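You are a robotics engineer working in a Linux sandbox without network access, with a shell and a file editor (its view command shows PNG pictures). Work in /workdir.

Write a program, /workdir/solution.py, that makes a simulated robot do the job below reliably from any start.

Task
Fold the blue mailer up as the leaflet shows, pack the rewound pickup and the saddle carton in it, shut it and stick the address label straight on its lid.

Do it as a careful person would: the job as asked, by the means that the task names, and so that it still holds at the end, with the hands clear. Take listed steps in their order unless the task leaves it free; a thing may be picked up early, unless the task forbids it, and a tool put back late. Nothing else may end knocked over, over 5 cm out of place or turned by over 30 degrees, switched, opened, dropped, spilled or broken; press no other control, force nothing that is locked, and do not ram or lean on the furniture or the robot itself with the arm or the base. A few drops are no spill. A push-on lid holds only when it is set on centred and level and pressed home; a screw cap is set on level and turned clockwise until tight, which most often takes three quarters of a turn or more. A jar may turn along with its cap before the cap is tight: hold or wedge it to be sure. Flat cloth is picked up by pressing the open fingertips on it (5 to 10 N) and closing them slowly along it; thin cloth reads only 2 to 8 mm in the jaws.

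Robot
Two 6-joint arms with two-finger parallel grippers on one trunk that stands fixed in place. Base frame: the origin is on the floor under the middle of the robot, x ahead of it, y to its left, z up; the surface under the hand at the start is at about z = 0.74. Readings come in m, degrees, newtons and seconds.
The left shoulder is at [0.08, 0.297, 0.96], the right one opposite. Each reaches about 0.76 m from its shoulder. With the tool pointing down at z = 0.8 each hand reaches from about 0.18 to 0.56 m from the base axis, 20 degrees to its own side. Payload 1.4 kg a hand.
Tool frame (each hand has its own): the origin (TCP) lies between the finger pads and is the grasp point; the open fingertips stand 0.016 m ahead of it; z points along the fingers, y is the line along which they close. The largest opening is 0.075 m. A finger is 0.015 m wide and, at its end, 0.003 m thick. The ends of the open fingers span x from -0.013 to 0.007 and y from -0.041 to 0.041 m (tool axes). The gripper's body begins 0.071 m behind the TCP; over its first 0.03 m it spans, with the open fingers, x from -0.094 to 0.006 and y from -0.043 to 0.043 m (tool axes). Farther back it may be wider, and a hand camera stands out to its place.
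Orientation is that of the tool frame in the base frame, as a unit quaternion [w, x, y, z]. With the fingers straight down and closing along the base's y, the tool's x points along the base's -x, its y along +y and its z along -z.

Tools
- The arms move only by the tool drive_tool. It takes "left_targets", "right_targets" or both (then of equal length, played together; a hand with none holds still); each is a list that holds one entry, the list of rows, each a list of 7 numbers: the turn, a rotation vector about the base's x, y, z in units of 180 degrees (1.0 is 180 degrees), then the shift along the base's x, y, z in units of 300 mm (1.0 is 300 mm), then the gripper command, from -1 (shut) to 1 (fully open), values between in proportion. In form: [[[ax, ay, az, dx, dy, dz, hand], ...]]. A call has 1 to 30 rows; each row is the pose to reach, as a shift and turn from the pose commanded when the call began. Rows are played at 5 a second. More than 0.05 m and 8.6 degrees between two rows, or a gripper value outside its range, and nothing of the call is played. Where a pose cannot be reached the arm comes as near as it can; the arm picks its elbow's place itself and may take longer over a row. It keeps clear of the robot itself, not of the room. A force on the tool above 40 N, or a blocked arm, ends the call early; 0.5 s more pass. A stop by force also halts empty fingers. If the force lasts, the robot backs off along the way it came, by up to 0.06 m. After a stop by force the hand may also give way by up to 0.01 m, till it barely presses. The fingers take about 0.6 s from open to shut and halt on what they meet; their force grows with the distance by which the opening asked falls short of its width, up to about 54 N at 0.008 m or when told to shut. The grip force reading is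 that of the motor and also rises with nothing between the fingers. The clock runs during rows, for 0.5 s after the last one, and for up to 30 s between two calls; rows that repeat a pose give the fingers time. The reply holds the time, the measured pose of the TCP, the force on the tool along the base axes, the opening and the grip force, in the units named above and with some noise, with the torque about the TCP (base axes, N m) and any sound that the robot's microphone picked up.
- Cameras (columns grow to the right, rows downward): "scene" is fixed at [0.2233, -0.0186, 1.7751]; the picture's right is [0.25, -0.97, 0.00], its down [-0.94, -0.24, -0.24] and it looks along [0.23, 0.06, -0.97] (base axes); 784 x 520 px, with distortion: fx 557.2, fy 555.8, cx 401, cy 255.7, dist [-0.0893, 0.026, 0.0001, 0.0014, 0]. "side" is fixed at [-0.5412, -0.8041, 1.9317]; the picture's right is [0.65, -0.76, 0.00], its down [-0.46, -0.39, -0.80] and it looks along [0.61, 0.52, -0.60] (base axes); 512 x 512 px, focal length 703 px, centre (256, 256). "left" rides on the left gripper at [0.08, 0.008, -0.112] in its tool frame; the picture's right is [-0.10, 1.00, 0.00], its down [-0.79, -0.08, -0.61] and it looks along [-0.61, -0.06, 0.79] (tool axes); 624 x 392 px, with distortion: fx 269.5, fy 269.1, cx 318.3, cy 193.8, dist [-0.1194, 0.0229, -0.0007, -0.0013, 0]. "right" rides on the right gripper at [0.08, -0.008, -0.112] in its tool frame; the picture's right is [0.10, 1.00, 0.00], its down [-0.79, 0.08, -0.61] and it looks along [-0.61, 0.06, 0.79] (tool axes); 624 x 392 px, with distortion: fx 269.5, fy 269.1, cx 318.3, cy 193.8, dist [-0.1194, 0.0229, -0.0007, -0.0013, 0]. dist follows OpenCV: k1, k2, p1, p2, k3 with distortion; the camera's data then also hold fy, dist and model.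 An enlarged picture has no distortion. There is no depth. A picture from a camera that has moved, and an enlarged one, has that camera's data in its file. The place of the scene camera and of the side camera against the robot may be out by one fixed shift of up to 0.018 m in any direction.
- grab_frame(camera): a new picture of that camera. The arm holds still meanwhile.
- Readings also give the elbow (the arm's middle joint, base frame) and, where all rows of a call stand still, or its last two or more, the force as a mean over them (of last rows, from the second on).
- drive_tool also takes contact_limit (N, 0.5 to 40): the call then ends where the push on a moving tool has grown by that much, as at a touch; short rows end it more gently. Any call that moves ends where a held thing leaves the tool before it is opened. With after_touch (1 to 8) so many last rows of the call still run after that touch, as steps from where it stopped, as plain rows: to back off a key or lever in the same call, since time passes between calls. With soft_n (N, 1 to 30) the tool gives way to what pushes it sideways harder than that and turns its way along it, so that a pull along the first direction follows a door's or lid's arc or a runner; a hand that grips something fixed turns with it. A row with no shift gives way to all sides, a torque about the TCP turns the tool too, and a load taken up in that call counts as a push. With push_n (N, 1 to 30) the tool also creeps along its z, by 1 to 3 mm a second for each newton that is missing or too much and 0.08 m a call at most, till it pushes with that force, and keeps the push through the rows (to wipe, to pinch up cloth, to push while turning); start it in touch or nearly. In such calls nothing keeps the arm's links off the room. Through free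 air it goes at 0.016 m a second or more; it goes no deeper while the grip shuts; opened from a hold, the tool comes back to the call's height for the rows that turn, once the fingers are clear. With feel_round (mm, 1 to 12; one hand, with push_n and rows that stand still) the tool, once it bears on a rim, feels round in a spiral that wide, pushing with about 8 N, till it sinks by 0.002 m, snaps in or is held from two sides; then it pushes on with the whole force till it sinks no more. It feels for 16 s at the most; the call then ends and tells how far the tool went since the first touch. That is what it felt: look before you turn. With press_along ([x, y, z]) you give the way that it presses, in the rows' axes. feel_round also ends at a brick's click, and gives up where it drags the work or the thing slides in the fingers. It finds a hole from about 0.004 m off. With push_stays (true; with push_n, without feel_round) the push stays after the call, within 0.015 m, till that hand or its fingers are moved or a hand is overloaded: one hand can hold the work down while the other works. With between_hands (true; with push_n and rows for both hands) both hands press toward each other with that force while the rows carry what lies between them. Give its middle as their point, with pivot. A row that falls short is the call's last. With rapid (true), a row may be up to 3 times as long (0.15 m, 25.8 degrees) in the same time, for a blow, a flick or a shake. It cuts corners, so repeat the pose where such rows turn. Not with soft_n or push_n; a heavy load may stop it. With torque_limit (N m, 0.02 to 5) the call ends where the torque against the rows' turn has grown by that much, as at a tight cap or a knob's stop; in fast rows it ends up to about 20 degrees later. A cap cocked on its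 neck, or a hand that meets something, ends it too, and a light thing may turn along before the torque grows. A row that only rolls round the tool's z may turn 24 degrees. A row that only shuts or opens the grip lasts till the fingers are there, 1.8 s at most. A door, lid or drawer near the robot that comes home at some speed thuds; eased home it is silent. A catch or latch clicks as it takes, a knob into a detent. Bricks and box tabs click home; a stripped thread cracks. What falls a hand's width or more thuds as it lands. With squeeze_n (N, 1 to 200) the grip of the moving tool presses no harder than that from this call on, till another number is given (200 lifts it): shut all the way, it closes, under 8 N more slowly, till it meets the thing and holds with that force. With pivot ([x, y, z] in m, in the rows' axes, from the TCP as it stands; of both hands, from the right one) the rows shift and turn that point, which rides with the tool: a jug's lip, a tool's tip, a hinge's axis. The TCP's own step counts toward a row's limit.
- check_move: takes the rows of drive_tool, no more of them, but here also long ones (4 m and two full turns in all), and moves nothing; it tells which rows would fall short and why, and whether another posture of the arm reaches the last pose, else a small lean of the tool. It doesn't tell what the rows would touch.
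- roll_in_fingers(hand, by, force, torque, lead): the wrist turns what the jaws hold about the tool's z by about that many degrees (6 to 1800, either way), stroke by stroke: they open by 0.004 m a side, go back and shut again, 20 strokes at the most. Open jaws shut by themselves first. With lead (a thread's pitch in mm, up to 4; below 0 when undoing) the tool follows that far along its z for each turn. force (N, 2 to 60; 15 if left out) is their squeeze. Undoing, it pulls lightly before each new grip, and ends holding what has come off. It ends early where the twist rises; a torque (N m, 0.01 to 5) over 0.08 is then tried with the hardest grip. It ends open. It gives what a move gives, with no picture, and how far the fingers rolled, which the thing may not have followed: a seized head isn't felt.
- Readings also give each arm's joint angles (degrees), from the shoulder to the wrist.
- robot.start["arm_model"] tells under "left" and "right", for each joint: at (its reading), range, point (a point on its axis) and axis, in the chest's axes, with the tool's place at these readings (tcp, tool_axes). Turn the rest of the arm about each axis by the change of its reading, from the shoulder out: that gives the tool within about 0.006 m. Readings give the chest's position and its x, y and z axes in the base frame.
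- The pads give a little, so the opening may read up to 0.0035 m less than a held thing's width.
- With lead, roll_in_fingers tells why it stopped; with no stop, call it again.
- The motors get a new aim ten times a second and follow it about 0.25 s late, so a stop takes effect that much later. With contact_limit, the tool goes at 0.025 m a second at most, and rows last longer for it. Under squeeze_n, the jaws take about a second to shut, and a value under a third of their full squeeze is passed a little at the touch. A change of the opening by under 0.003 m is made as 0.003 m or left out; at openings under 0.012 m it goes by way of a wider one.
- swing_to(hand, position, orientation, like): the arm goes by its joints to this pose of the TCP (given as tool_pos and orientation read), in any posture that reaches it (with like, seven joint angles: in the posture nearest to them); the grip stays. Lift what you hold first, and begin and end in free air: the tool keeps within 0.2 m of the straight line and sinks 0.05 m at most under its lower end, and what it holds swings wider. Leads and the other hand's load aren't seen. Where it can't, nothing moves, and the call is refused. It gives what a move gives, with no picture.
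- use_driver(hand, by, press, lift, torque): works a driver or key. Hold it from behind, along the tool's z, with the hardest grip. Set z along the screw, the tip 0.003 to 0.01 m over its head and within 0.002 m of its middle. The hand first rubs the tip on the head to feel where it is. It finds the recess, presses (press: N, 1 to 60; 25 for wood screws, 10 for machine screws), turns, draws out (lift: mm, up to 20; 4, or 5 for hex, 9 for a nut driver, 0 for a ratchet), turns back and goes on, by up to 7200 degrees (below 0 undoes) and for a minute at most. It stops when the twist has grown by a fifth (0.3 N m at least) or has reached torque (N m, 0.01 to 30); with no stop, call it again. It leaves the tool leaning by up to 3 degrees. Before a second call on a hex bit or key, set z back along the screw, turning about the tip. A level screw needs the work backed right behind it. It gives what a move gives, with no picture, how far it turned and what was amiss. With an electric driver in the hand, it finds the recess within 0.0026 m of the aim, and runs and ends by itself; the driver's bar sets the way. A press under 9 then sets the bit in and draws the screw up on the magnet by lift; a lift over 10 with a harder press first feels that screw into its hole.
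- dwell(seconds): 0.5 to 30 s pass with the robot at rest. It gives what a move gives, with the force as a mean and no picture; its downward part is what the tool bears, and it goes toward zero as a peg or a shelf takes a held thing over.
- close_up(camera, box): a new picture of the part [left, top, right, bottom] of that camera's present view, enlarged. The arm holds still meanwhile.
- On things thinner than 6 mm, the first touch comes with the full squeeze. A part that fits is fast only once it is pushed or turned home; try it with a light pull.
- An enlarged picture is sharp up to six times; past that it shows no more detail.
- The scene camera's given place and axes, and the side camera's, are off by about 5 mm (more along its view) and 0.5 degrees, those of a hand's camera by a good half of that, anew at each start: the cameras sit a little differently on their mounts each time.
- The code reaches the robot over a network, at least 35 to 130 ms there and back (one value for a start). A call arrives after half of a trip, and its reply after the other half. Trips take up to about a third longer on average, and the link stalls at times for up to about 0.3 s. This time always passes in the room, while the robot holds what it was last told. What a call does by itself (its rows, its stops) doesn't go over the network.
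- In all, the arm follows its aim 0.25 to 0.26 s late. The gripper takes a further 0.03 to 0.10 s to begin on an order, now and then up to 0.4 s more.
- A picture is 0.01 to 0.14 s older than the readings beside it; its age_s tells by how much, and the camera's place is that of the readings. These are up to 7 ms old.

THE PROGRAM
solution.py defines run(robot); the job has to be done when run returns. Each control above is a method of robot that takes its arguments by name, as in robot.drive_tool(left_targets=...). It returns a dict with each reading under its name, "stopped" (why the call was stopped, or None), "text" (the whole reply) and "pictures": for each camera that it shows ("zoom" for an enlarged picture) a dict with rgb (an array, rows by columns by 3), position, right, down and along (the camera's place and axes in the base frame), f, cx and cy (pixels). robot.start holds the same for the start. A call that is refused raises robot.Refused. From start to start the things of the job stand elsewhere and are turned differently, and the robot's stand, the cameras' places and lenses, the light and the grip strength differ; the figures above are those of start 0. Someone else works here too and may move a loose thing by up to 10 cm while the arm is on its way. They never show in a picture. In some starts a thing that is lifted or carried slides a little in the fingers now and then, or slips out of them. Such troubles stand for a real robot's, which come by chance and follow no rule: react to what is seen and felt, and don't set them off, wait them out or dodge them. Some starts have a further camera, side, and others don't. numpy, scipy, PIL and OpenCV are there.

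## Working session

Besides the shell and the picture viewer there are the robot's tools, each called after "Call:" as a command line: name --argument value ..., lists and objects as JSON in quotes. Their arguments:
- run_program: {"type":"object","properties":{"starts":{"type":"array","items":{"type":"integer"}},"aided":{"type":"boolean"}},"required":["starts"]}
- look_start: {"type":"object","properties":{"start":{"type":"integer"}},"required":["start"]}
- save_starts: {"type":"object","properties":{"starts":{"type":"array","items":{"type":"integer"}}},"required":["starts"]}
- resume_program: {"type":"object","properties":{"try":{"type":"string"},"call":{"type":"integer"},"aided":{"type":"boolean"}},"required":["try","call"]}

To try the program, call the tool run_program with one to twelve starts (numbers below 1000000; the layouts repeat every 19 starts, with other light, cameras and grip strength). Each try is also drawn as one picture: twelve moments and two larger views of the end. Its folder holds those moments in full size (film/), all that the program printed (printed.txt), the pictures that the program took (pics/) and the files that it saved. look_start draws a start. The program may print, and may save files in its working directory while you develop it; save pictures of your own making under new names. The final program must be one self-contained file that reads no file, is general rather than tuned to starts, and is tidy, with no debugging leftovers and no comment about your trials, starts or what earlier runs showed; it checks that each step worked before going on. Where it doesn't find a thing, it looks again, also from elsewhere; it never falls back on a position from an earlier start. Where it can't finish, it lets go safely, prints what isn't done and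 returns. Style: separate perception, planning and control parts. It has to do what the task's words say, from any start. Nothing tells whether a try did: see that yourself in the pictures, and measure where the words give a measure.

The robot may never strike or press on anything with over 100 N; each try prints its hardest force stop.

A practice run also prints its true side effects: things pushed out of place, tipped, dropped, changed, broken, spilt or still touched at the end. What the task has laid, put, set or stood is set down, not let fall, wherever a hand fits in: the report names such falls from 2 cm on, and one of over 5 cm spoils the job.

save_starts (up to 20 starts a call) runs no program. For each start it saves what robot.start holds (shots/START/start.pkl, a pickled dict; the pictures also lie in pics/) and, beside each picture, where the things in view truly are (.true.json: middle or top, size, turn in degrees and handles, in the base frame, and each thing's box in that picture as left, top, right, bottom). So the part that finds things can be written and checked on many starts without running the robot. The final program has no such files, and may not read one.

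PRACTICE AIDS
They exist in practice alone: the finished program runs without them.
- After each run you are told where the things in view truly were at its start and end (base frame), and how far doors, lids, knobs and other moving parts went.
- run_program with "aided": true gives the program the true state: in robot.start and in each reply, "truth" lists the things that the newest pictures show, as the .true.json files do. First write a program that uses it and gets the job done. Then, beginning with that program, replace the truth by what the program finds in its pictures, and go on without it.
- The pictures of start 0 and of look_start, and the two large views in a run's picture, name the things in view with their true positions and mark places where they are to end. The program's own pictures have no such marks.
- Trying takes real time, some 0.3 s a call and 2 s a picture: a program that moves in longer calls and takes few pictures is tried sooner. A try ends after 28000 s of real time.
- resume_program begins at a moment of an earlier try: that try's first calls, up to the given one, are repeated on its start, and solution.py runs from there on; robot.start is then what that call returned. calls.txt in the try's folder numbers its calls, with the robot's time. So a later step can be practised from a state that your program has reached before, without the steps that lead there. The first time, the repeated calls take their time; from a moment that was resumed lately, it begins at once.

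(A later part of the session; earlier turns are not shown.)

```bash
cd /workdir && wc -l src/*.py && cat src/55_strokes.py
```

```text
   102 src/10_geometry.py
   158 src/20_things.py
   143 src/30_arm.py
   315 src/40_perception.py
   167 src/45_tracking.py
   208 src/50_planning.py
   602 src/55_strokes.py
   189 src/57_places.py
   178 src/60_control.py
   595 src/70_job.py
  2657 total
# ======================================================================================
# Planning: the strokes that fold the card
# ======================================================================================

def all_attitudes():
    """The hand's axes for every lean up to 72 degrees and every roll."""
    leans = [np.eye(3)] + [turn((cos(way), sin(way), 0), 12 * ring) for ring in range(1, 7)
                           for way in np.arange(0, 360, 360 / (8, 12, 18, 24, 36, 36)[ring - 1])]
    return np.array([lean @ turn(Z, roll) @ DOWN for lean in leans for roll in np.arange(0, 360, 22.5)])


ATTITUDES = all_attitudes()
LEANS = np.degrees(np.arccos(-ATTITUDES[:, 2, 2]))
LIFT_OPENING = 44.0
TUCK_FOLD = 120.0
PIN_FORCE, DRAG = 22.0, 1.2
LATCH_FORCES = (10, 15, 20, 25)
LABEL_FREE, LABEL_DROOP, LABEL_HOVER = 71.0, 4.0, 30.0
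OUTER, INNER = -1, 1
CAMERA, SIGHT = np.array([80.0, 0, -128]), unit((-0.35, 0, 0.94))
TIP_BALLS = HAND_BALLS[HAND_BALLS[:, 2] > -50]


def tip_poses(mailer, point, *normals):
    """Poses of the shut fingers whose tip rests, at a point, on planes with these normals."""
    axes = mailer.frame[:3, :3] @ ATTITUDES
    return pose(point + sum((np.abs(normal @ axes) @ (6.5, 3, 0))[:, None] * normal for normal in normals), axes)


def grip_axes(panel, slope, slant, sign):
    """Axes, in the flat blank's frame, of a hand that meets a panel's free edge.

    The fingers close across a plane that rises from the crease at the slope, and slant within that plane."""
    back = turn(Z, slant) @ PANELS[panel].outward
    return turn(PANELS[panel].axis, slope) @ np.c_[np.cross(back, sign * Z), sign * Z, -back]


def grip_pose(mailer, panel, tip, slant, sign):
    """The fingers on both faces of a panel, their tips at a point of the flat blank."""
    return mailer.panel_frames()[panel] @ pose((*tip, CARD / 2), grip_axes(panel, 0, slant, sign))


def push_stop(mailer, panel, point, force=0.0, gap=0.0, face=OUTER, finger=0, opening=0.0, touch=(), attitudes=ATTITUDES,
              flank=8.0, **more):
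    """One finger (1 or -1), or both shut (0), on a face of a panel, the tip over a point of the flat blank.

    Where the finger leans past the panel's edge, its flank bears on that edge instead, which is avoided beyond some millimetres."""
    frame, outline, axes = mailer.panel_frames()[panel], PANELS[panel], mailer.frame[:3, :3] @ attitudes
    centres, radii = np.split(TIP_BALLS[finger * TIP_BALLS[:, 1] >= 0], [3], 1)
    balls = centres @ np.swapaxes(frame[:3, :3].T @ axes, 1, 2)
    beside = np.maximum(((balls[..., :2] + point) @ outline.normals.T - outline.limits).max(-1), 0)
    reach = np.sqrt(np.maximum(radii.T ** 2 - beside ** 2, 0))
    depths = np.where((reach > 0) | (radii.T < 1.6), reach - face * balls[..., 2], -np.inf)
    depth = depths.max(1)
    heights = CARD / 2 + face * (CARD / 2 + gap + depth)
    places = apply(frame, np.c_[np.tile(point, (len(depth), 1)), heights]) - finger * opening / 2 * axes[:, :, 1]
    stop = Stop(pose(places, axes), mailer, opening, -face * force * frame[:3, 2], (panel, *touch), **more)
    stop.cost += 1.7 * (1 + attitudes[:, 2, 2]) + ((depth - depths[:, radii[:, 0] < 2].max(1)) / flank) ** 2
    return stop


def bent(mailer, shares, slope):
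    """The mailer with a chain of creases bent further, each by its share, until the last panel has a slope."""
    more = max(slope - sum(mailer.angles[name] for name in shares), 0)
    return mailer.folded({name: mailer.angles[name] + share * more for name, share in shares.items()})


def pad_stop(mailer, panel, shares, point, lean, slant, sign, below=0.0, beyond=0.0, press=0.0, lift=0.0,
             opening=LIFT_OPENING, speed=30):
    """The end of the outer finger's pad at a point of a panel's underside, or below it or farther in."""
    frame = mailer.panel_frames()[panel]
    along = -frame[:3, :3] @ PANELS[panel].outward
    axes = mailer.frame[:3, :3] @ grip_axes(panel, 90 - lean, slant, sign)
    at = apply(frame, (*point, 0)) + beyond * along - below * Z
    at[2] = max(at[2], mailer.frame[2, 3] + 3 * sin(lean) + 6 * abs(sin(slant)))
    return Stop(pose(at + sign * axes[:, 1] * opening / 2, axes), mailer, opening, press * along + lift * frame[:3, 2],
                ("table", *shares), speed=speed, toward=frame[:3, 2])


def pry_stroke(mailer, panel, edge, shares, slope, slant, sign):
    """Press a finger's pad against a cut edge that lies on the table and draw it up by friction."""
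    def stop(state, **more):
        return pad_stop(state, panel, shares, edge, 7, slant, sign, **more)

    stops = [stop(mailer, below=-22, beyond=-6, speed=50), stop(mailer, below=9, beyond=-6, lift=-3.5),
             stop(mailer, below=9, beyond=5, press=7, lift=-3.5), stop(mailer, below=9, beyond=5, press=7, lift=-3)]
    stops += [stop(bent(mailer, shares, part * slope), beyond=5, press=7, lift=1.5 + part, speed=10 + 15 * part) for part in (0.1, 0.3, 0.5, 0.75, 1)]
    raised = stops[-1].mailer
    stops.append(stop(raised, beyond=-10, speed=60))
    stops[-1].mailer = mailer.sprung_back({name: (0.7 if len(shares) == 1 else 1) * raised.angles[name] for name in shares})
    return stops[:4], stops[4:-1], stops[-1:]


def scoop_stroke(mailer, panel, edge, tip, shares, slope, slant, sign):
    """Bring a finger under the edge of a panel that stands a little off the table, slide in and grip it."""
    def stop(state, lean, slanted, point=edge, **more):
        return pad_stop(state, panel, shares, point, lean, slanted * slant, sign, **more)

    stops = [stop(mailer, 12, 0.3, below=-20, beyond=-9, speed=50), stop(mailer, 12, 0.3, below=9, beyond=-9, lift=-1.5),
             stop(mailer, 12, 0.3, below=9, beyond=2, press=4.5, lift=-1.5)]
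    for part in (0.4, 0.55, 0.7, 0.85, 1):
        stops.append(stop(bent(mailer, shares, part * slope), 12 + (78 - slope) * (part - 0.25) / 0.75, part,
                          below=4, beyond=4 * part + 2, press=5 - 3 * part, lift=1))
    state = stops[-1].mailer
    stops.append(stop(state, 90 - slope, 1, tip, opening=16))
    stops[-1].ignore = (panel,)
    return stops + [Stop(grip_pose(state, panel, tip, slant, sign), state, 0, touch=("table", *shares), ignore=(panel,), speed=25)]


def hold_down(mailer, wall, angle, opening):
    """The force with which a hand that turns a wall has to keep the base on the table."""
    return -Z * (0 if opening else 0.7 + mailer.torque(wall, angle) / 80)


def ear_grip(mailer, wall, side, tip, slant, sign):
    """Makes the stops of a hand that holds a wall's ear; the ear may be bent to any angle that leaves it room."""
    s, w, ear = SIDE[side], 1 if wall == "back" else -1, f"{side} {wall} ear"

    def stop(angle, opening=0.0, back=0.0, bends=np.arange(0, 61, 7.5), speed=45):
        bends = np.array([bend for bend in bends if 43.5 * sin(bend - 4) * -cos(angle) < 3.5 * sin(angle)] or [0])
        poses = [grip_pose(mailer.folded({wall: angle, ear: bend}), ear, (s * tip[0], w * tip[1]), s * w * slant, sign)
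                 @ pose(-back * Z) for bend in bends]
        return Stop(poses, mailer.folded({wall: angle}), opening, hold_down(mailer, wall, angle, opening),
                    ("table", wall, f"{side} wing"), (ear,), bends ** 2 / 2500, speed)
    return stop


def turn_and_leave(stop, mailer, wall, ear, first, top):
    """Turn a gripped wall to an angle; then back to where it will rest, and let go."""
    rested = mailer.sprung_back({wall: top}, held=True).folded({ear: min(mailer.angles[ear], 8)})
    rest, bend = rested.angles[wall], mailer.angles[ear] / 2
    there = [stop(angle) for angle in np.linspace(first, top, 2 + int((top - first) / 13))[1:-1]] + [stop(top, bends=[-6 if top < 120 else 0])]
    back = [stop(angle, speed=60) for angle in np.linspace(top, rest, 5)[1:]]
    for part, share in zip(back, (0.75, 0.5, 0.25, 0)):
        part.force = share * there[-1].force - (1 - share) * 0.7 * Z
    leave = [stop(rest, 26, away, np.maximum(bend + np.array([-15, -7, 0, 7]), 0), 60) for away in (0, 22, 45)]
    leave[-1].mailer = rested
    return there, back + leave


def raise_stroke(mailer, wall, side, top, tip, slope, slant, sign):
    """Scoop up an ear and turn its wall up by it: the stops to take hold, to turn, and to leave."""
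    s, w, ear = SIDE[side], 1 if wall == "back" else -1, f"{side} {wall} ear"
    take = scoop_stroke(mailer, ear, (s * 127.5, w * 76), (s * tip[0], w * tip[1]), {ear: 1}, slope, s * w * slant, sign)
    mailer = mailer.sprung_back({ear: slope})
    return take, *turn_and_leave(ear_grip(mailer, wall, side, tip, slant, sign), mailer, wall, ear, mailer.angles[wall], top)


def regrip_stroke(mailer, wall, side, top, tip, ahead, slant, sign):
    """Grip the ear of a half-raised wall, the hand some degrees ahead of the wall, and turn the wall on."""
    ear, stop = f"{side} {wall} ear", ear_grip(mailer, wall, side, tip, slant, sign)
    first, bends = mailer.angles[wall] + ahead, np.maximum(mailer.angles[ear] + np.array([-15, -7, 0, 7]), 0)
    take = [stop(first, opening, away, bends) for opening, away in ((48, 45), (48, 22), (48, 0), (0, 0))]
    for part in take[:-1]:
        part.mailer = mailer
        part.poses[:, :3, 3] += stop(mailer.angles[wall], bends=bends[:1]).pose[:3, 3] - take[-1].pose[:3, 3]
    return take, *turn_and_leave(stop, mailer, wall, ear, first, top)


def edge_hold_stroke(mailer, panel, angle, tip, depth, slant, sign, press):
    """Grip a raised panel, which brings its crease to an angle, just to have a hold on the mailer."""
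    def stop(opening, away, state, press=0.0):
        axes = grip_pose(held, panel, tip, slant, sign)[:3, :3]
        return Stop(pose(grip_pose(state, panel, tip, slant, sign)[:3, 3], axes) @ pose(-away * Z), state, opening,
                    -Z * press, ("table", "tuck", *(name for name in PANELS if PANELS[name].parent == panel)), (panel,))

    held = mailer.folded({panel: angle})
    opened = [stop(44, part * depth, mailer) for part in (0, 0.5, 1)]
    return opened[::-1] + [stop(0, 0, held)], [stop(0, 0, held, press)], [stop(0, 0, held)] + opened


def tipped(mailer, tilt=None):
    """The mailer rocked back until it lies on its lid, with its base and front wall in the air; or part of the way."""
    back = mailer.angles["back"] - (0 if mailer.angles["base"] > 10 else 3)
    return mailer.folded({"back": back, "base": back if tilt is None else tilt})


def tip_stroke(mailer, along):
    """Press the half-raised lid down to the table, where it stays."""
    def press(share, gap=0.0):
        return push_stop(tipped(mailer, share * tipped(mailer).angles["base"]), "lid", (along, 135), gap=gap, face=INNER, speed=45,
                         touch=("table", "back"))
    return [press(0, 14), press(0)], [press(share) for share in (0.3, 0.6, 0.9)], [press(1, 25)]


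def lay_stroke(mailer, along, first, top, slant, sign):
    """Grip the front wall of the tipped mailer, the fingers at some slope, and lay the base down with that wall upright."""
    def stop(tilt, slope, opening=0.0, away=0.0, state=None):
        held = mailer.folded({"base": tilt, "front": slope - tilt})
        grip = grip_pose(held, "front", (along, -91), slant, sign)
        grip[:3, 3] = grip_pose(state or held, "front", (along, -91), slant, sign)[:3, 3]
        return Stop(grip @ pose(-away * Z), state or held, opening, -Z * (0 if opening else 0.5 + (slope - tilt) / 40),
                    ("table", "front", *EARS["front"]), () if opening else ("front",), speed=60)

    mailer = tipped(mailer)
    tilt, rested = mailer.angles["base"], mailer.sprung_back({"front": top}).folded({"base": 0, "back": mailer.angles["back"] + 3})
    take = [stop(tilt, first, opening, away, mailer) for opening, away in ((56, 42), (56, 20), (56, 0), (0, 0))]
    there = [stop(tilt * (1 - share), first + share * (top - first)) for share in (0.25, 0.5, 0.75, 1)]
    return take, there, [stop(0, 76), stop(0, 76, 50, 0, rested), stop(0, 76, 50, 30, rested)]


def front_stroke(mailer, along):
    """Push the half-raised front wall right over."""
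    def push(angle, load=1.0, gap=0.0, reach=46):
        return push_stop(mailer.folded({"front": angle}), "front", (along, -HALF_DEPTH - reach), load * mailer.torque("front", angle) / reach,
                         gap, touch=EARS["front"], speed=45)

    now, rest = mailer.angles["front"], mailer.sprung_back({"front": FULL_FOLD}, held=True).angles["front"]
    there = [push(angle) for angle in (60, 76, 92, 108, 124, 137, 147) if angle > now + 4]
    return [push(now, 0, 12), push(now, 0)], there, [push(130, 0.6), push(112, 0.3), push(95, 0), push(rest, 0, 10)]


def ear_stroke(mailer, wall, side):
    """Push the ear of a raised wall right round; low down, and dragging it down so that the wall stays up."""
    s, w, ear = SIDE[side], 1 if wall == "back" else -1, f"{side} {wall} ear"

    def push(angle, load=0.0, gap=0.0, drag=0.0):
        state = mailer.folded({ear: angle, wall: mailer.angles[wall] + drag * max(84 - mailer.angles[wall], 0)})
        stop = push_stop(state, ear, (s * 117, w * (69 - 6 * drag)), load * mailer.torque(ear, angle) / 37, gap, touch=("table", "base"), flank=1.0, speed=55)
        stop.force[2] -= 1.2 * drag * (load > 0)
        return stop

    now = mailer.angles[ear]
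    course = ((25, 2, 0), (50, 2, 0), (75, 1.5, 0.3), (100, 1, 0.7), (120, 1, 1), (138, 0.7, 1), (152, 0.5, 1))
    there = [push(angle, load, 0, drag) for angle, load, drag in course if angle > now + 5]
    return [push(now, 0, 13), push(now)], there, [push(130, 0.5, 0, 1), push(105, 0.1, 0, 1), push(88, 0, 3, 1), push(88, 0, 14)]


def side_creases(side):
    return [f"{side} {part}" for part in ("outer", "top", "inner")]


def side_parts(side):
    return [*side_creases(side), f"{side} front ear", f"{side} back ear"]


def flap_stop(mailer, side, sign, part, reach, wall, hem, lean, opening=0.0, inward=0.0, up=0.0, gap=0.0, speed=35):
    """The inner finger on a side flap's inner wall, or the outer finger on its outer wall; the fingers close across the creases."""
    s, (outer, top, inner), panel = SIDE[side], side_creases(side), f"{side} {part}"
    ears = [f"{side} {wall} ear" for wall in EARS]
    angles = {outer: wall, top: min(hem, 90), inner: hem - 90} | dict.fromkeys(ears, wall)
    state = mailer.folded({name: max(angle, mailer.angles[name]) for name, angle in angles.items()})
    attitudes = np.array([grip_axes(outer, 90 - lean, s * slant, sign) for slant in range(-40, 11, 10)])
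    stop = push_stop(state, panel, (PANELS[panel].hinge[0] + s * reach, 0), 0, gap, OUTER, sign if panel == inner else -sign, opening,
                     ("table", outer, top, inner), attitudes, speed=speed, ignore=(outer, top, inner, *ears) if panel == outer else ())
< truncated lines 258-328 >
...sign):
    """Wedge lid and tuck between the fingers, lower them until the tuck is behind the front wall, and press the lid home.

    The tuck is bent no further than it must be, since its spring is what keeps the lid shut."""
    def stop(lid, lean, depth, opening, press=0.0, down=0.0, gap=0.0):
        frame = mailer.folded({"lid": lid}).panel_frames()["lid"]
        behind, across = apply(frame, (0, LID_END - depth, -gap)), mailer.direction(0, -cos(leaning * lean), -sin(leaning * lean))
        _, along, inside = apply(inverse(frame), behind + opening * across) - (0, LID_END, CARD)
        tuck = np.clip(np.degrees(np.arctan2(inside, along)), min(mailer.angles["tuck"], 90), 180) if inside > 0 else 90
        back = turn(across, slant) @ np.cross(across, mailer.direction(1, 0))
        axes = np.c_[np.cross(back, sign * across), sign * across, -back]
        return Stop(pose(behind + across * opening / 2 + 6 * abs(sin(slant)) * back, axes), mailer.folded({"lid": lid, "tuck": tuck}),
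                    opening, press * frame[:3, 2] - down * Z, ("lid", "tuck", "front"), speed=32, toward=frame[:3, 2])

    now = mailer.angles["lid"]
    take = [stop(now, now / 2, *row) for row in ((-44, 48, 0, 0, 11), (-16, 48, 0, 0, 11), (4, 47, 0, 2, 10), (14, 42, 0, 3, 5), (25, 37, 0, 3.5))]
    lower = [stop(*row) for row in ((14, 6, 27, 36, 2, 3), (28, 14, 30, 35, 3, 2), (42, 22, 32, 35, 3, 1), (56, 29, 34, 34, 3), (68, 34, 35, 34, 3), (76, 36, 35, 35, 3))
             if row[0] > now + 5]
    home = [stop(*row) for row in ((76, 22, 34, 42, 3), (78, 8, 31, 52, 3), (84, 0, 28, 60, 3), (96, 0, 26, 60, 8))]
    return take, lower + home, [stop(90, 0, 26, 60), stop(90, 0, 26, 60, gap=25)]


def spots_near(x, y, xs, ys):
    """Places to hold the card down, each with a cost for its distance from the best."""
    return [(a, b, np.hypot(a - x, b - y) / 30) for a in xs for b in ys]


def ear_spots(wall, side):
    s, w = SIDE[side], 1 if wall == "back" else -1
    return spots_near(-s * 10, w * 10, [-s * x for x in (10, 35, 50)], [w * y for y in (-15, 10)])


def far_spots(side):
    return spots_near(-SIDE[side] * 45, 0, [-SIDE[side] * x for x in (25, 45, 60)], (-18, 0, 18))


def pry_ways(mailer, panel):
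    """Ways to lift an ear or a side flap that lies on the table, so that it stays a little off it."""
    side, part = panel.split()[:2]
    s = SIDE[side]
    if part in EARS:
        edges, shares, slope, spots = [(s * 127.5, 76 if part == "back" else -76)], {panel: 1}, 42, ear_spots(part, side)
    else:
        edges, shares, slope, spots = [(s * 204.3, y) for y in (-22, 22)], dict(zip(side_creases(side), (0.03, 0.34, 0.63))), 64, far_spots(side)
    return [Way(side, abs(slant) / 10, pry_stroke, panel, edge, shares, slope, slant, sign, spots=spots, pushes=True)
            for edge in edges for slant in (0, 20, -20) for sign in (1, -1)]


def raise_ways(mailer):
    return [Way(hand, (100 - top) / 10, raise_stroke, "back", hand, top, (109, 88), 45, slant, SIDE[hand],
                spots=ear_spots("back", hand), lifts=f"{hand} back ear")
            for hand in HANDS for top in (100, 88) for slant in (31, 34)]


def tip_ways(mailer):
    return [Way(hand, 0, tip_stroke, SIDE[hand] * 45) for hand in HANDS]


def lay_ways(mailer):
    return [Way(hand, (first - 60) / 25 + (100 - top) / 40 + slant / 40, lay_stroke, SIDE[hand] * 32, first, top, SIDE[hand] * slant, sign)
            for hand in HANDS for first in (60, 76) for top in (100, 90) for slant in (0, 22) for sign in (1, -1)]


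def front_ways(mailer):
    return [Way(hand, along / 60, front_stroke, SIDE[hand] * along,
                spots=spots_near(0, 15, [-SIDE[hand] * x for x in (0, 15, 30, 45)], (10, 30))) for hand in HANDS for along in (22, 40)]


def overfold_ways(mailer):
    return [Way(hand, ahead / 25 + mailer.angles[f"{OTHER[hand]} back ear"] / 10, regrip_stroke, "back", hand, 143, (111, 85), ahead, slant, -SIDE[hand],
                spots=spots_near(-SIDE[hand] * 120, 0, [-SIDE[hand] * x for x in (120, 135, 165)], (-30, 0)))
            for hand in HANDS for ahead in (12, 22) for slant in (55, 59)]


def ear_ways(mailer, wall, side):
    return [Way(side, 0, ear_stroke, wall, side, spots=far_spots(side))]


def stand_ways(mailer, side):
    return [Way(side, 0, stand_stroke, side, sign, spots=far_spots(side), lifts=f"{side} inner") for sign in (1, -1)]


def roll_ways(mailer, side):
    """The first side is rolled with the walls braced upright; after that they stand, and the box is held by its front wall."""
    holds = front_hold_ways(mailer, OTHER[side], 10) if mailer.angles[f"{OTHER[side]} inner"] > 70 else brace_ways(mailer, OTHER[side])
    return [Way(side, 0, roll_stroke, side, sign, holds=holds) for sign in (1, -1)]


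def front_hold_ways(mailer, hand, press=0.7):
    return [Way(hand, 0.3 + abs(slant - 20) / 50, edge_hold_stroke, "front", np.clip(mailer.angles["front"], 76, 89), (SIDE[hand] * 30, -93), 42,
                SIDE[hand] * slant, sign, press) for slant in (0, 22, 38) for sign in (1, -1)]


def brace_ways(mailer, side):
    return [Way(side, abs(lean - 42) / 8 + abs(swing) / 15, brace_stroke, side, lean, swing) for lean in (42, 34) for swing in (0, 15, -15, 28, -28)]


def tuck_ways(mailer):
    return [Way(hand, along / 60, tuck_stroke, SIDE[hand] * along, holds=lid_hold_ways(mailer, OTHER[hand]), pushes=True)
            for hand in HANDS for along in (-10, 10, 35)]


def lid_hold_ways(mailer, hand):
    """The lid is gripped across a flat wing, the fingers slanting so that their heel stays clear of the tuck."""
    s = SIDE[hand]
    return [Way(hand, abs(slant - 56) / 40, edge_hold_stroke, "lid", max(mailer.angles["lid"], 0), (s * 59, 155), 70, -s * slant, sign, 5)
            for slant, sign in ((40, -s), (52, -s), (64, -s), (74, s), (82, s))]


def wing_ways(mailer, side):
    return [Way(side, 0, wing_stroke, side, holds=front_hold_ways(mailer, OTHER[side], 12), pushes=True)]


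def shut_ways(mailer):
    return [Way(hand, abs(slant) / 15 + 4 * (1 - leaning), shut_stroke, leaning, slant, sign, pushes=True)
            for hand in HANDS for leaning in (1, 0.8) for slant in (0, 15, -15) for sign in (1, -1)]


def ear_hold_stroke(mailer, wall, side, slant, sign):
    """Scoop up the ear of a flat wall just to have a hold on the mailer."""
    take = raise_stroke(mailer, wall, side, 0, (105, 80), 45, slant, sign)[0]
    held = take[-1]
    leave = [held] + [Stop(held.pose @ pose(-away * Z), held.mailer, 18, touch=held.touch, ignore=held.ignore) for away in (0, 20, 45)]
    leave[-1].mailer = mailer.sprung_back({f"{side} {wall} ear": 45})
    return take, [], leave


def holding_ways(mailer):
    """Ways to take hold of the mailer in order to slide it."""
    ways = []
    for hand, (wall, angle) in itertools.product(HANDS, ((wall, mailer.angles[wall]) for wall in EARS)):
        s = SIDE[hand]
        if angle < 12:
            ways += [Way(hand, 3 + abs(slant) / 30, ear_hold_stroke, wall, hand, slant, s, spots=ear_spots(wall, hand), lifts=f"{hand} {wall} ear")
                     for slant in (0, 20, -15)]
        elif wall == "front" and angle > 40:
            ways += front_hold_ways(mailer, hand)
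    return ways


def carry(stop, goal):
    """Stops that slide the mailer to another place, against its drag, while the hand holds it as at this stop."""
    start = stop.mailer.frame
    count = int(np.ceil(np.linalg.norm((goal - start)[:2, 3]) / 50 + np.linalg.norm(turn_between(start, goal)) / 14 - 0.01))
    stops = [stop.at(blend(start, goal, (i + 1) / count)) for i in range(count)]
    for before, after in zip([stop] + stops, stops):
        after.force += DRAG * unit((after.pose - before.pose)[:3, 3])
    return stops


def thing_stop(mailer, name, frame, pitch, roll, apart, up, opening, speed=55):
    """The fingers across a thing's width, or some way above that."""
    grip = pose((0, 0, 6), turn(Y, pitch) @ turn(Z, roll) @ DOWN)
    stop = Stop(pose(up * Z) @ frame @ grip, mailer, min(SIZES[name][1] + opening, 72), speed=speed,
                touch=("table", "base", "front", "back", "lid", "tuck"), ignore=(name,))
    stop.apart = apart
    return stop


def pick_stroke(mailer, name, start, pitch, roll):
    stop = functools.partial(thing_stop, mailer, name, start, pitch, roll, True)
    return [stop(55, 30), stop(25, 30), stop(0, 30, 40), stop(0, -7, 30)], [stop(22, -7)], []


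def transfer_stroke(mailer, name, start, pitch, roll, goal):
    """Grip a thing; lift it and lower it at a goal, from over the box's walls if that is where it goes; and leave it."""
    in_box = np.linalg.norm(goal[:3, 3] - mailer.point(0, 0)) < 60
    take, lift, _ = pick_stroke(mailer, name, start, pitch, roll)
    stop, high = functools.partial(thing_stop, mailer, name, goal, pitch, roll, not in_box), 72 if in_box else 22
    return take, lift + [stop(high, -7), stop(high / 2, -7), stop(8, -7), stop(-1, -7, 20)], [stop(0, 4, 20), stop(35, 4), stop(75, 4)]


def pick_ways(name, start):
    return [Way(hand, abs(pitch) / 30, pick_stroke, name, start, pitch, roll) for hand in HANDS for roll in (0, 180) for pitch in (0, 14, -14, 26, -26)]


def transfer_ways(picks, goals):
    """Ways to take a thing to one of some (pose, cost) goals after one of some ways to pick it up."""
    return [Way(pick.hand, pick.cost + cost, transfer_stroke, *pick.details, goal @ pose(axes=turn(Z, flip)))
            for pick in picks for goal, cost in goals for flip in (0, 180)]


def berths(mailer, name):
    """Where a thing is set down in the box, as (pose, cost); tilted a little for the hand to clear the lid."""
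    rows = {"carton": ((19, 17), (19, 23)), "pickup": ((-15, 4), (-13, 8))}[name]
    return [(mailer.frame @ pose((0, y, CARD + SIZES[name][1] / 2 * sin(tilt)), turn(X, tilt)), i / 2) for i, (y, tilt) in enumerate(rows)]


def label_stop(mailer, label, grip, tip, opening=0.0, away=0.0, speed=40):
    """The fingers, at a slope and a slant, on the near end of a label; their tips at a point in the frame where it lies."""
    slope, slant, sign = grip
    across = turn(X, -slope) @ Z
    back = turn(across, slant) @ turn(X, -slope) @ -Y
    axes = np.c_[np.cross(back, sign * across), sign * across, -back]
    return Stop(label @ pose(tip + (away + 6 * abs(sin(slant))) * back, axes), mailer, opening, touch=("lid",), ignore=("feeder",), speed=speed)


def peel_stroke(mailer, label, grip):
    """Grip the end of the label that overhangs the feeder, and peel the label off."""
    def stop(lifted, *more, up=0.0):
        stop = label_stop(mailer, label, grip, (0, lifted - 40, up) - (lifted - 16) * turn(X, -grip[0]) @ Y, *more)
        stop.apart = True
        return stop

    return [stop(25, 52, 45), stop(25, 52, 20), stop(25, 52), stop(25, 0, 0, 25)], [stop(45), stop(65), stop(80)], [stop(80, up=45)]


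def hanging_label(slope, up):
    """The pose, in the mailer's frame, of the label at a slope with its far end some way above where that is to be stuck."""
    return pose(np.add(LABEL_ON_LID, (0, 40, up)), turn(X, -slope)) @ pose(-40 * Y)


def stick_stroke(mailer, grip, amiss=np.eye(4)):
    """Set the far end of the held label on the lid, lower the rest about it, and draw the fingers out.

    Amiss is how the label is off its expected place in the fingers."""
    def stop(slope, *more, up=0.0):
        chord, label = LABEL_FREE * (1 - 0.1 * np.radians(hanging - slope) ** 2), hanging_label(slope, up)
        flat = mailer.frame @ label @ inverse(label @ amiss) @ pose(LABEL_ON_LID)
        return label_stop(mailer, flat, grip, (0, 40, up) - chord * turn(X, -slope) @ Y, *more)

    hanging = grip[0] + LABEL_DROOP
    there = [stop(slope) for slope in np.linspace(hanging, 12, 5)]
    return [stop(hanging, up=LABEL_HOVER), stop(hanging, up=6)], there, [stop(12, 8, away) for away in (0, 14, 28, 50)]


def look_stroke(mailer, target, side):
    """The hand's camera looks at a point of the mailer, at best from a given side."""
    axes, askew = mailer.frame[:3, :3] @ ATTITUDES, np.degrees(np.arccos(-ATTITUDES @ SIGHT @ unit(side)))
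    return [Stop(pose(mailer.point(*target) - axes @ (CAMERA + 245 * SIGHT), axes), mailer, cost=askew ** 2 / 100)], [], []


def press_stroke(mailer, spots, pitch, roll):
    """Press on the lid at some spots (x, y, the fingers' opening), one after the other."""
    def stop(x, y, opening, up, force=0.0):
        axes = turn(X, pitch) @ turn(Z, roll) @ DOWN
        return Stop(mailer.frame @ pose((x, y, LID_TOP + up + 6 * abs(sin(pitch))), axes), shut, opening, -force * Z, ("lid", "tuck"), speed=60)

    shut = mailer.folded({"lid": 91, "tuck": 89})
    presses = [stop(*spot, *press) for spot in spots for press in ((9,), (0, 4), (0, 10), (0, 10), (9,))]
    return [stop(*spots[0], 60)], presses, [stop(*spots[-1], 60)]


def peel_ways(label):
    return [Way("right", abs(slope - 42) / 10 + abs(slant) / 20, peel_stroke, label, (slope, slant, sign))
            for slope in (36, 45, 54) for slant in (0, 20, -20) for sign in (1, -1)]


def stick_ways(mailer, peels):
    return [Way("right", peel.cost, stick_stroke, peel.details[1], spots=spots_near(20, 18, (5, 20), (10, 25))) for peel in peels]


def press_ways(mailer, spots):
    return [Way(hand, abs(pitch) / 20 + (hand == "right"), press_stroke, spots, pitch, roll) for hand in HANDS for pitch in (0, 15, 28) for roll in (90, -90)]


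def lying_flat(mailer):
    return [name for name in PANELS if abs(mailer.panel_frames()[name][2, 2]) > 0.995]


def pin_stop(mailer, spots, aside=0.0):
    """The stop of a hand that holds the card down, at best leaning aside (along X) by some degrees; spots are (x, y, cost)."""
    steep = LEANS < 50
    leaning = 2.7 * ((ATTITUDES[steep, :2, 2] + (sin(aside), 0)) ** 2).sum(1) * (3 if aside else 1)
    cost = np.concatenate([leaning + extra for _, _, extra in spots])
    poses = np.concatenate([tip_poses(mailer, mailer.point(x, y, LID_TOP if mailer.angles["lid"] > 80 else CARD), Z)[steep] for x, y, _ in spots])
    return Stop(poses, mailer, 0, -PIN_FORCE * Z, ("table", *lying_flat(mailer)), cost=cost, speed=30)


def plan_pin(arm, room, stop, states, others):
    """Choose a pinning pose that is clear of the other arm and of the mailer in all its states."""
    order = np.argsort(stop.cost)
    best = np.inf
    for first in range(0, len(order), 400):
        chosen = order[first:first + 400]
        if stop.cost[chosen[0]] > best:
            break
        cost = rate(arm, room, stop, chosen, others)
        for state in states:
            chosen, cost = chosen[np.isfinite(cost)], cost[np.isfinite(cost)]
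            cost = np.maximum(cost, rate(arm, room, Stop(stop.poses, state, stop.opening, touch=stop.touch), chosen, None))
        cost += stop.cost[chosen]
        if cost.min(initial=np.inf) < best:
            best, stop.pose = cost.min(), stop.poses[chosen[cost.argmin()]]
    return best
```

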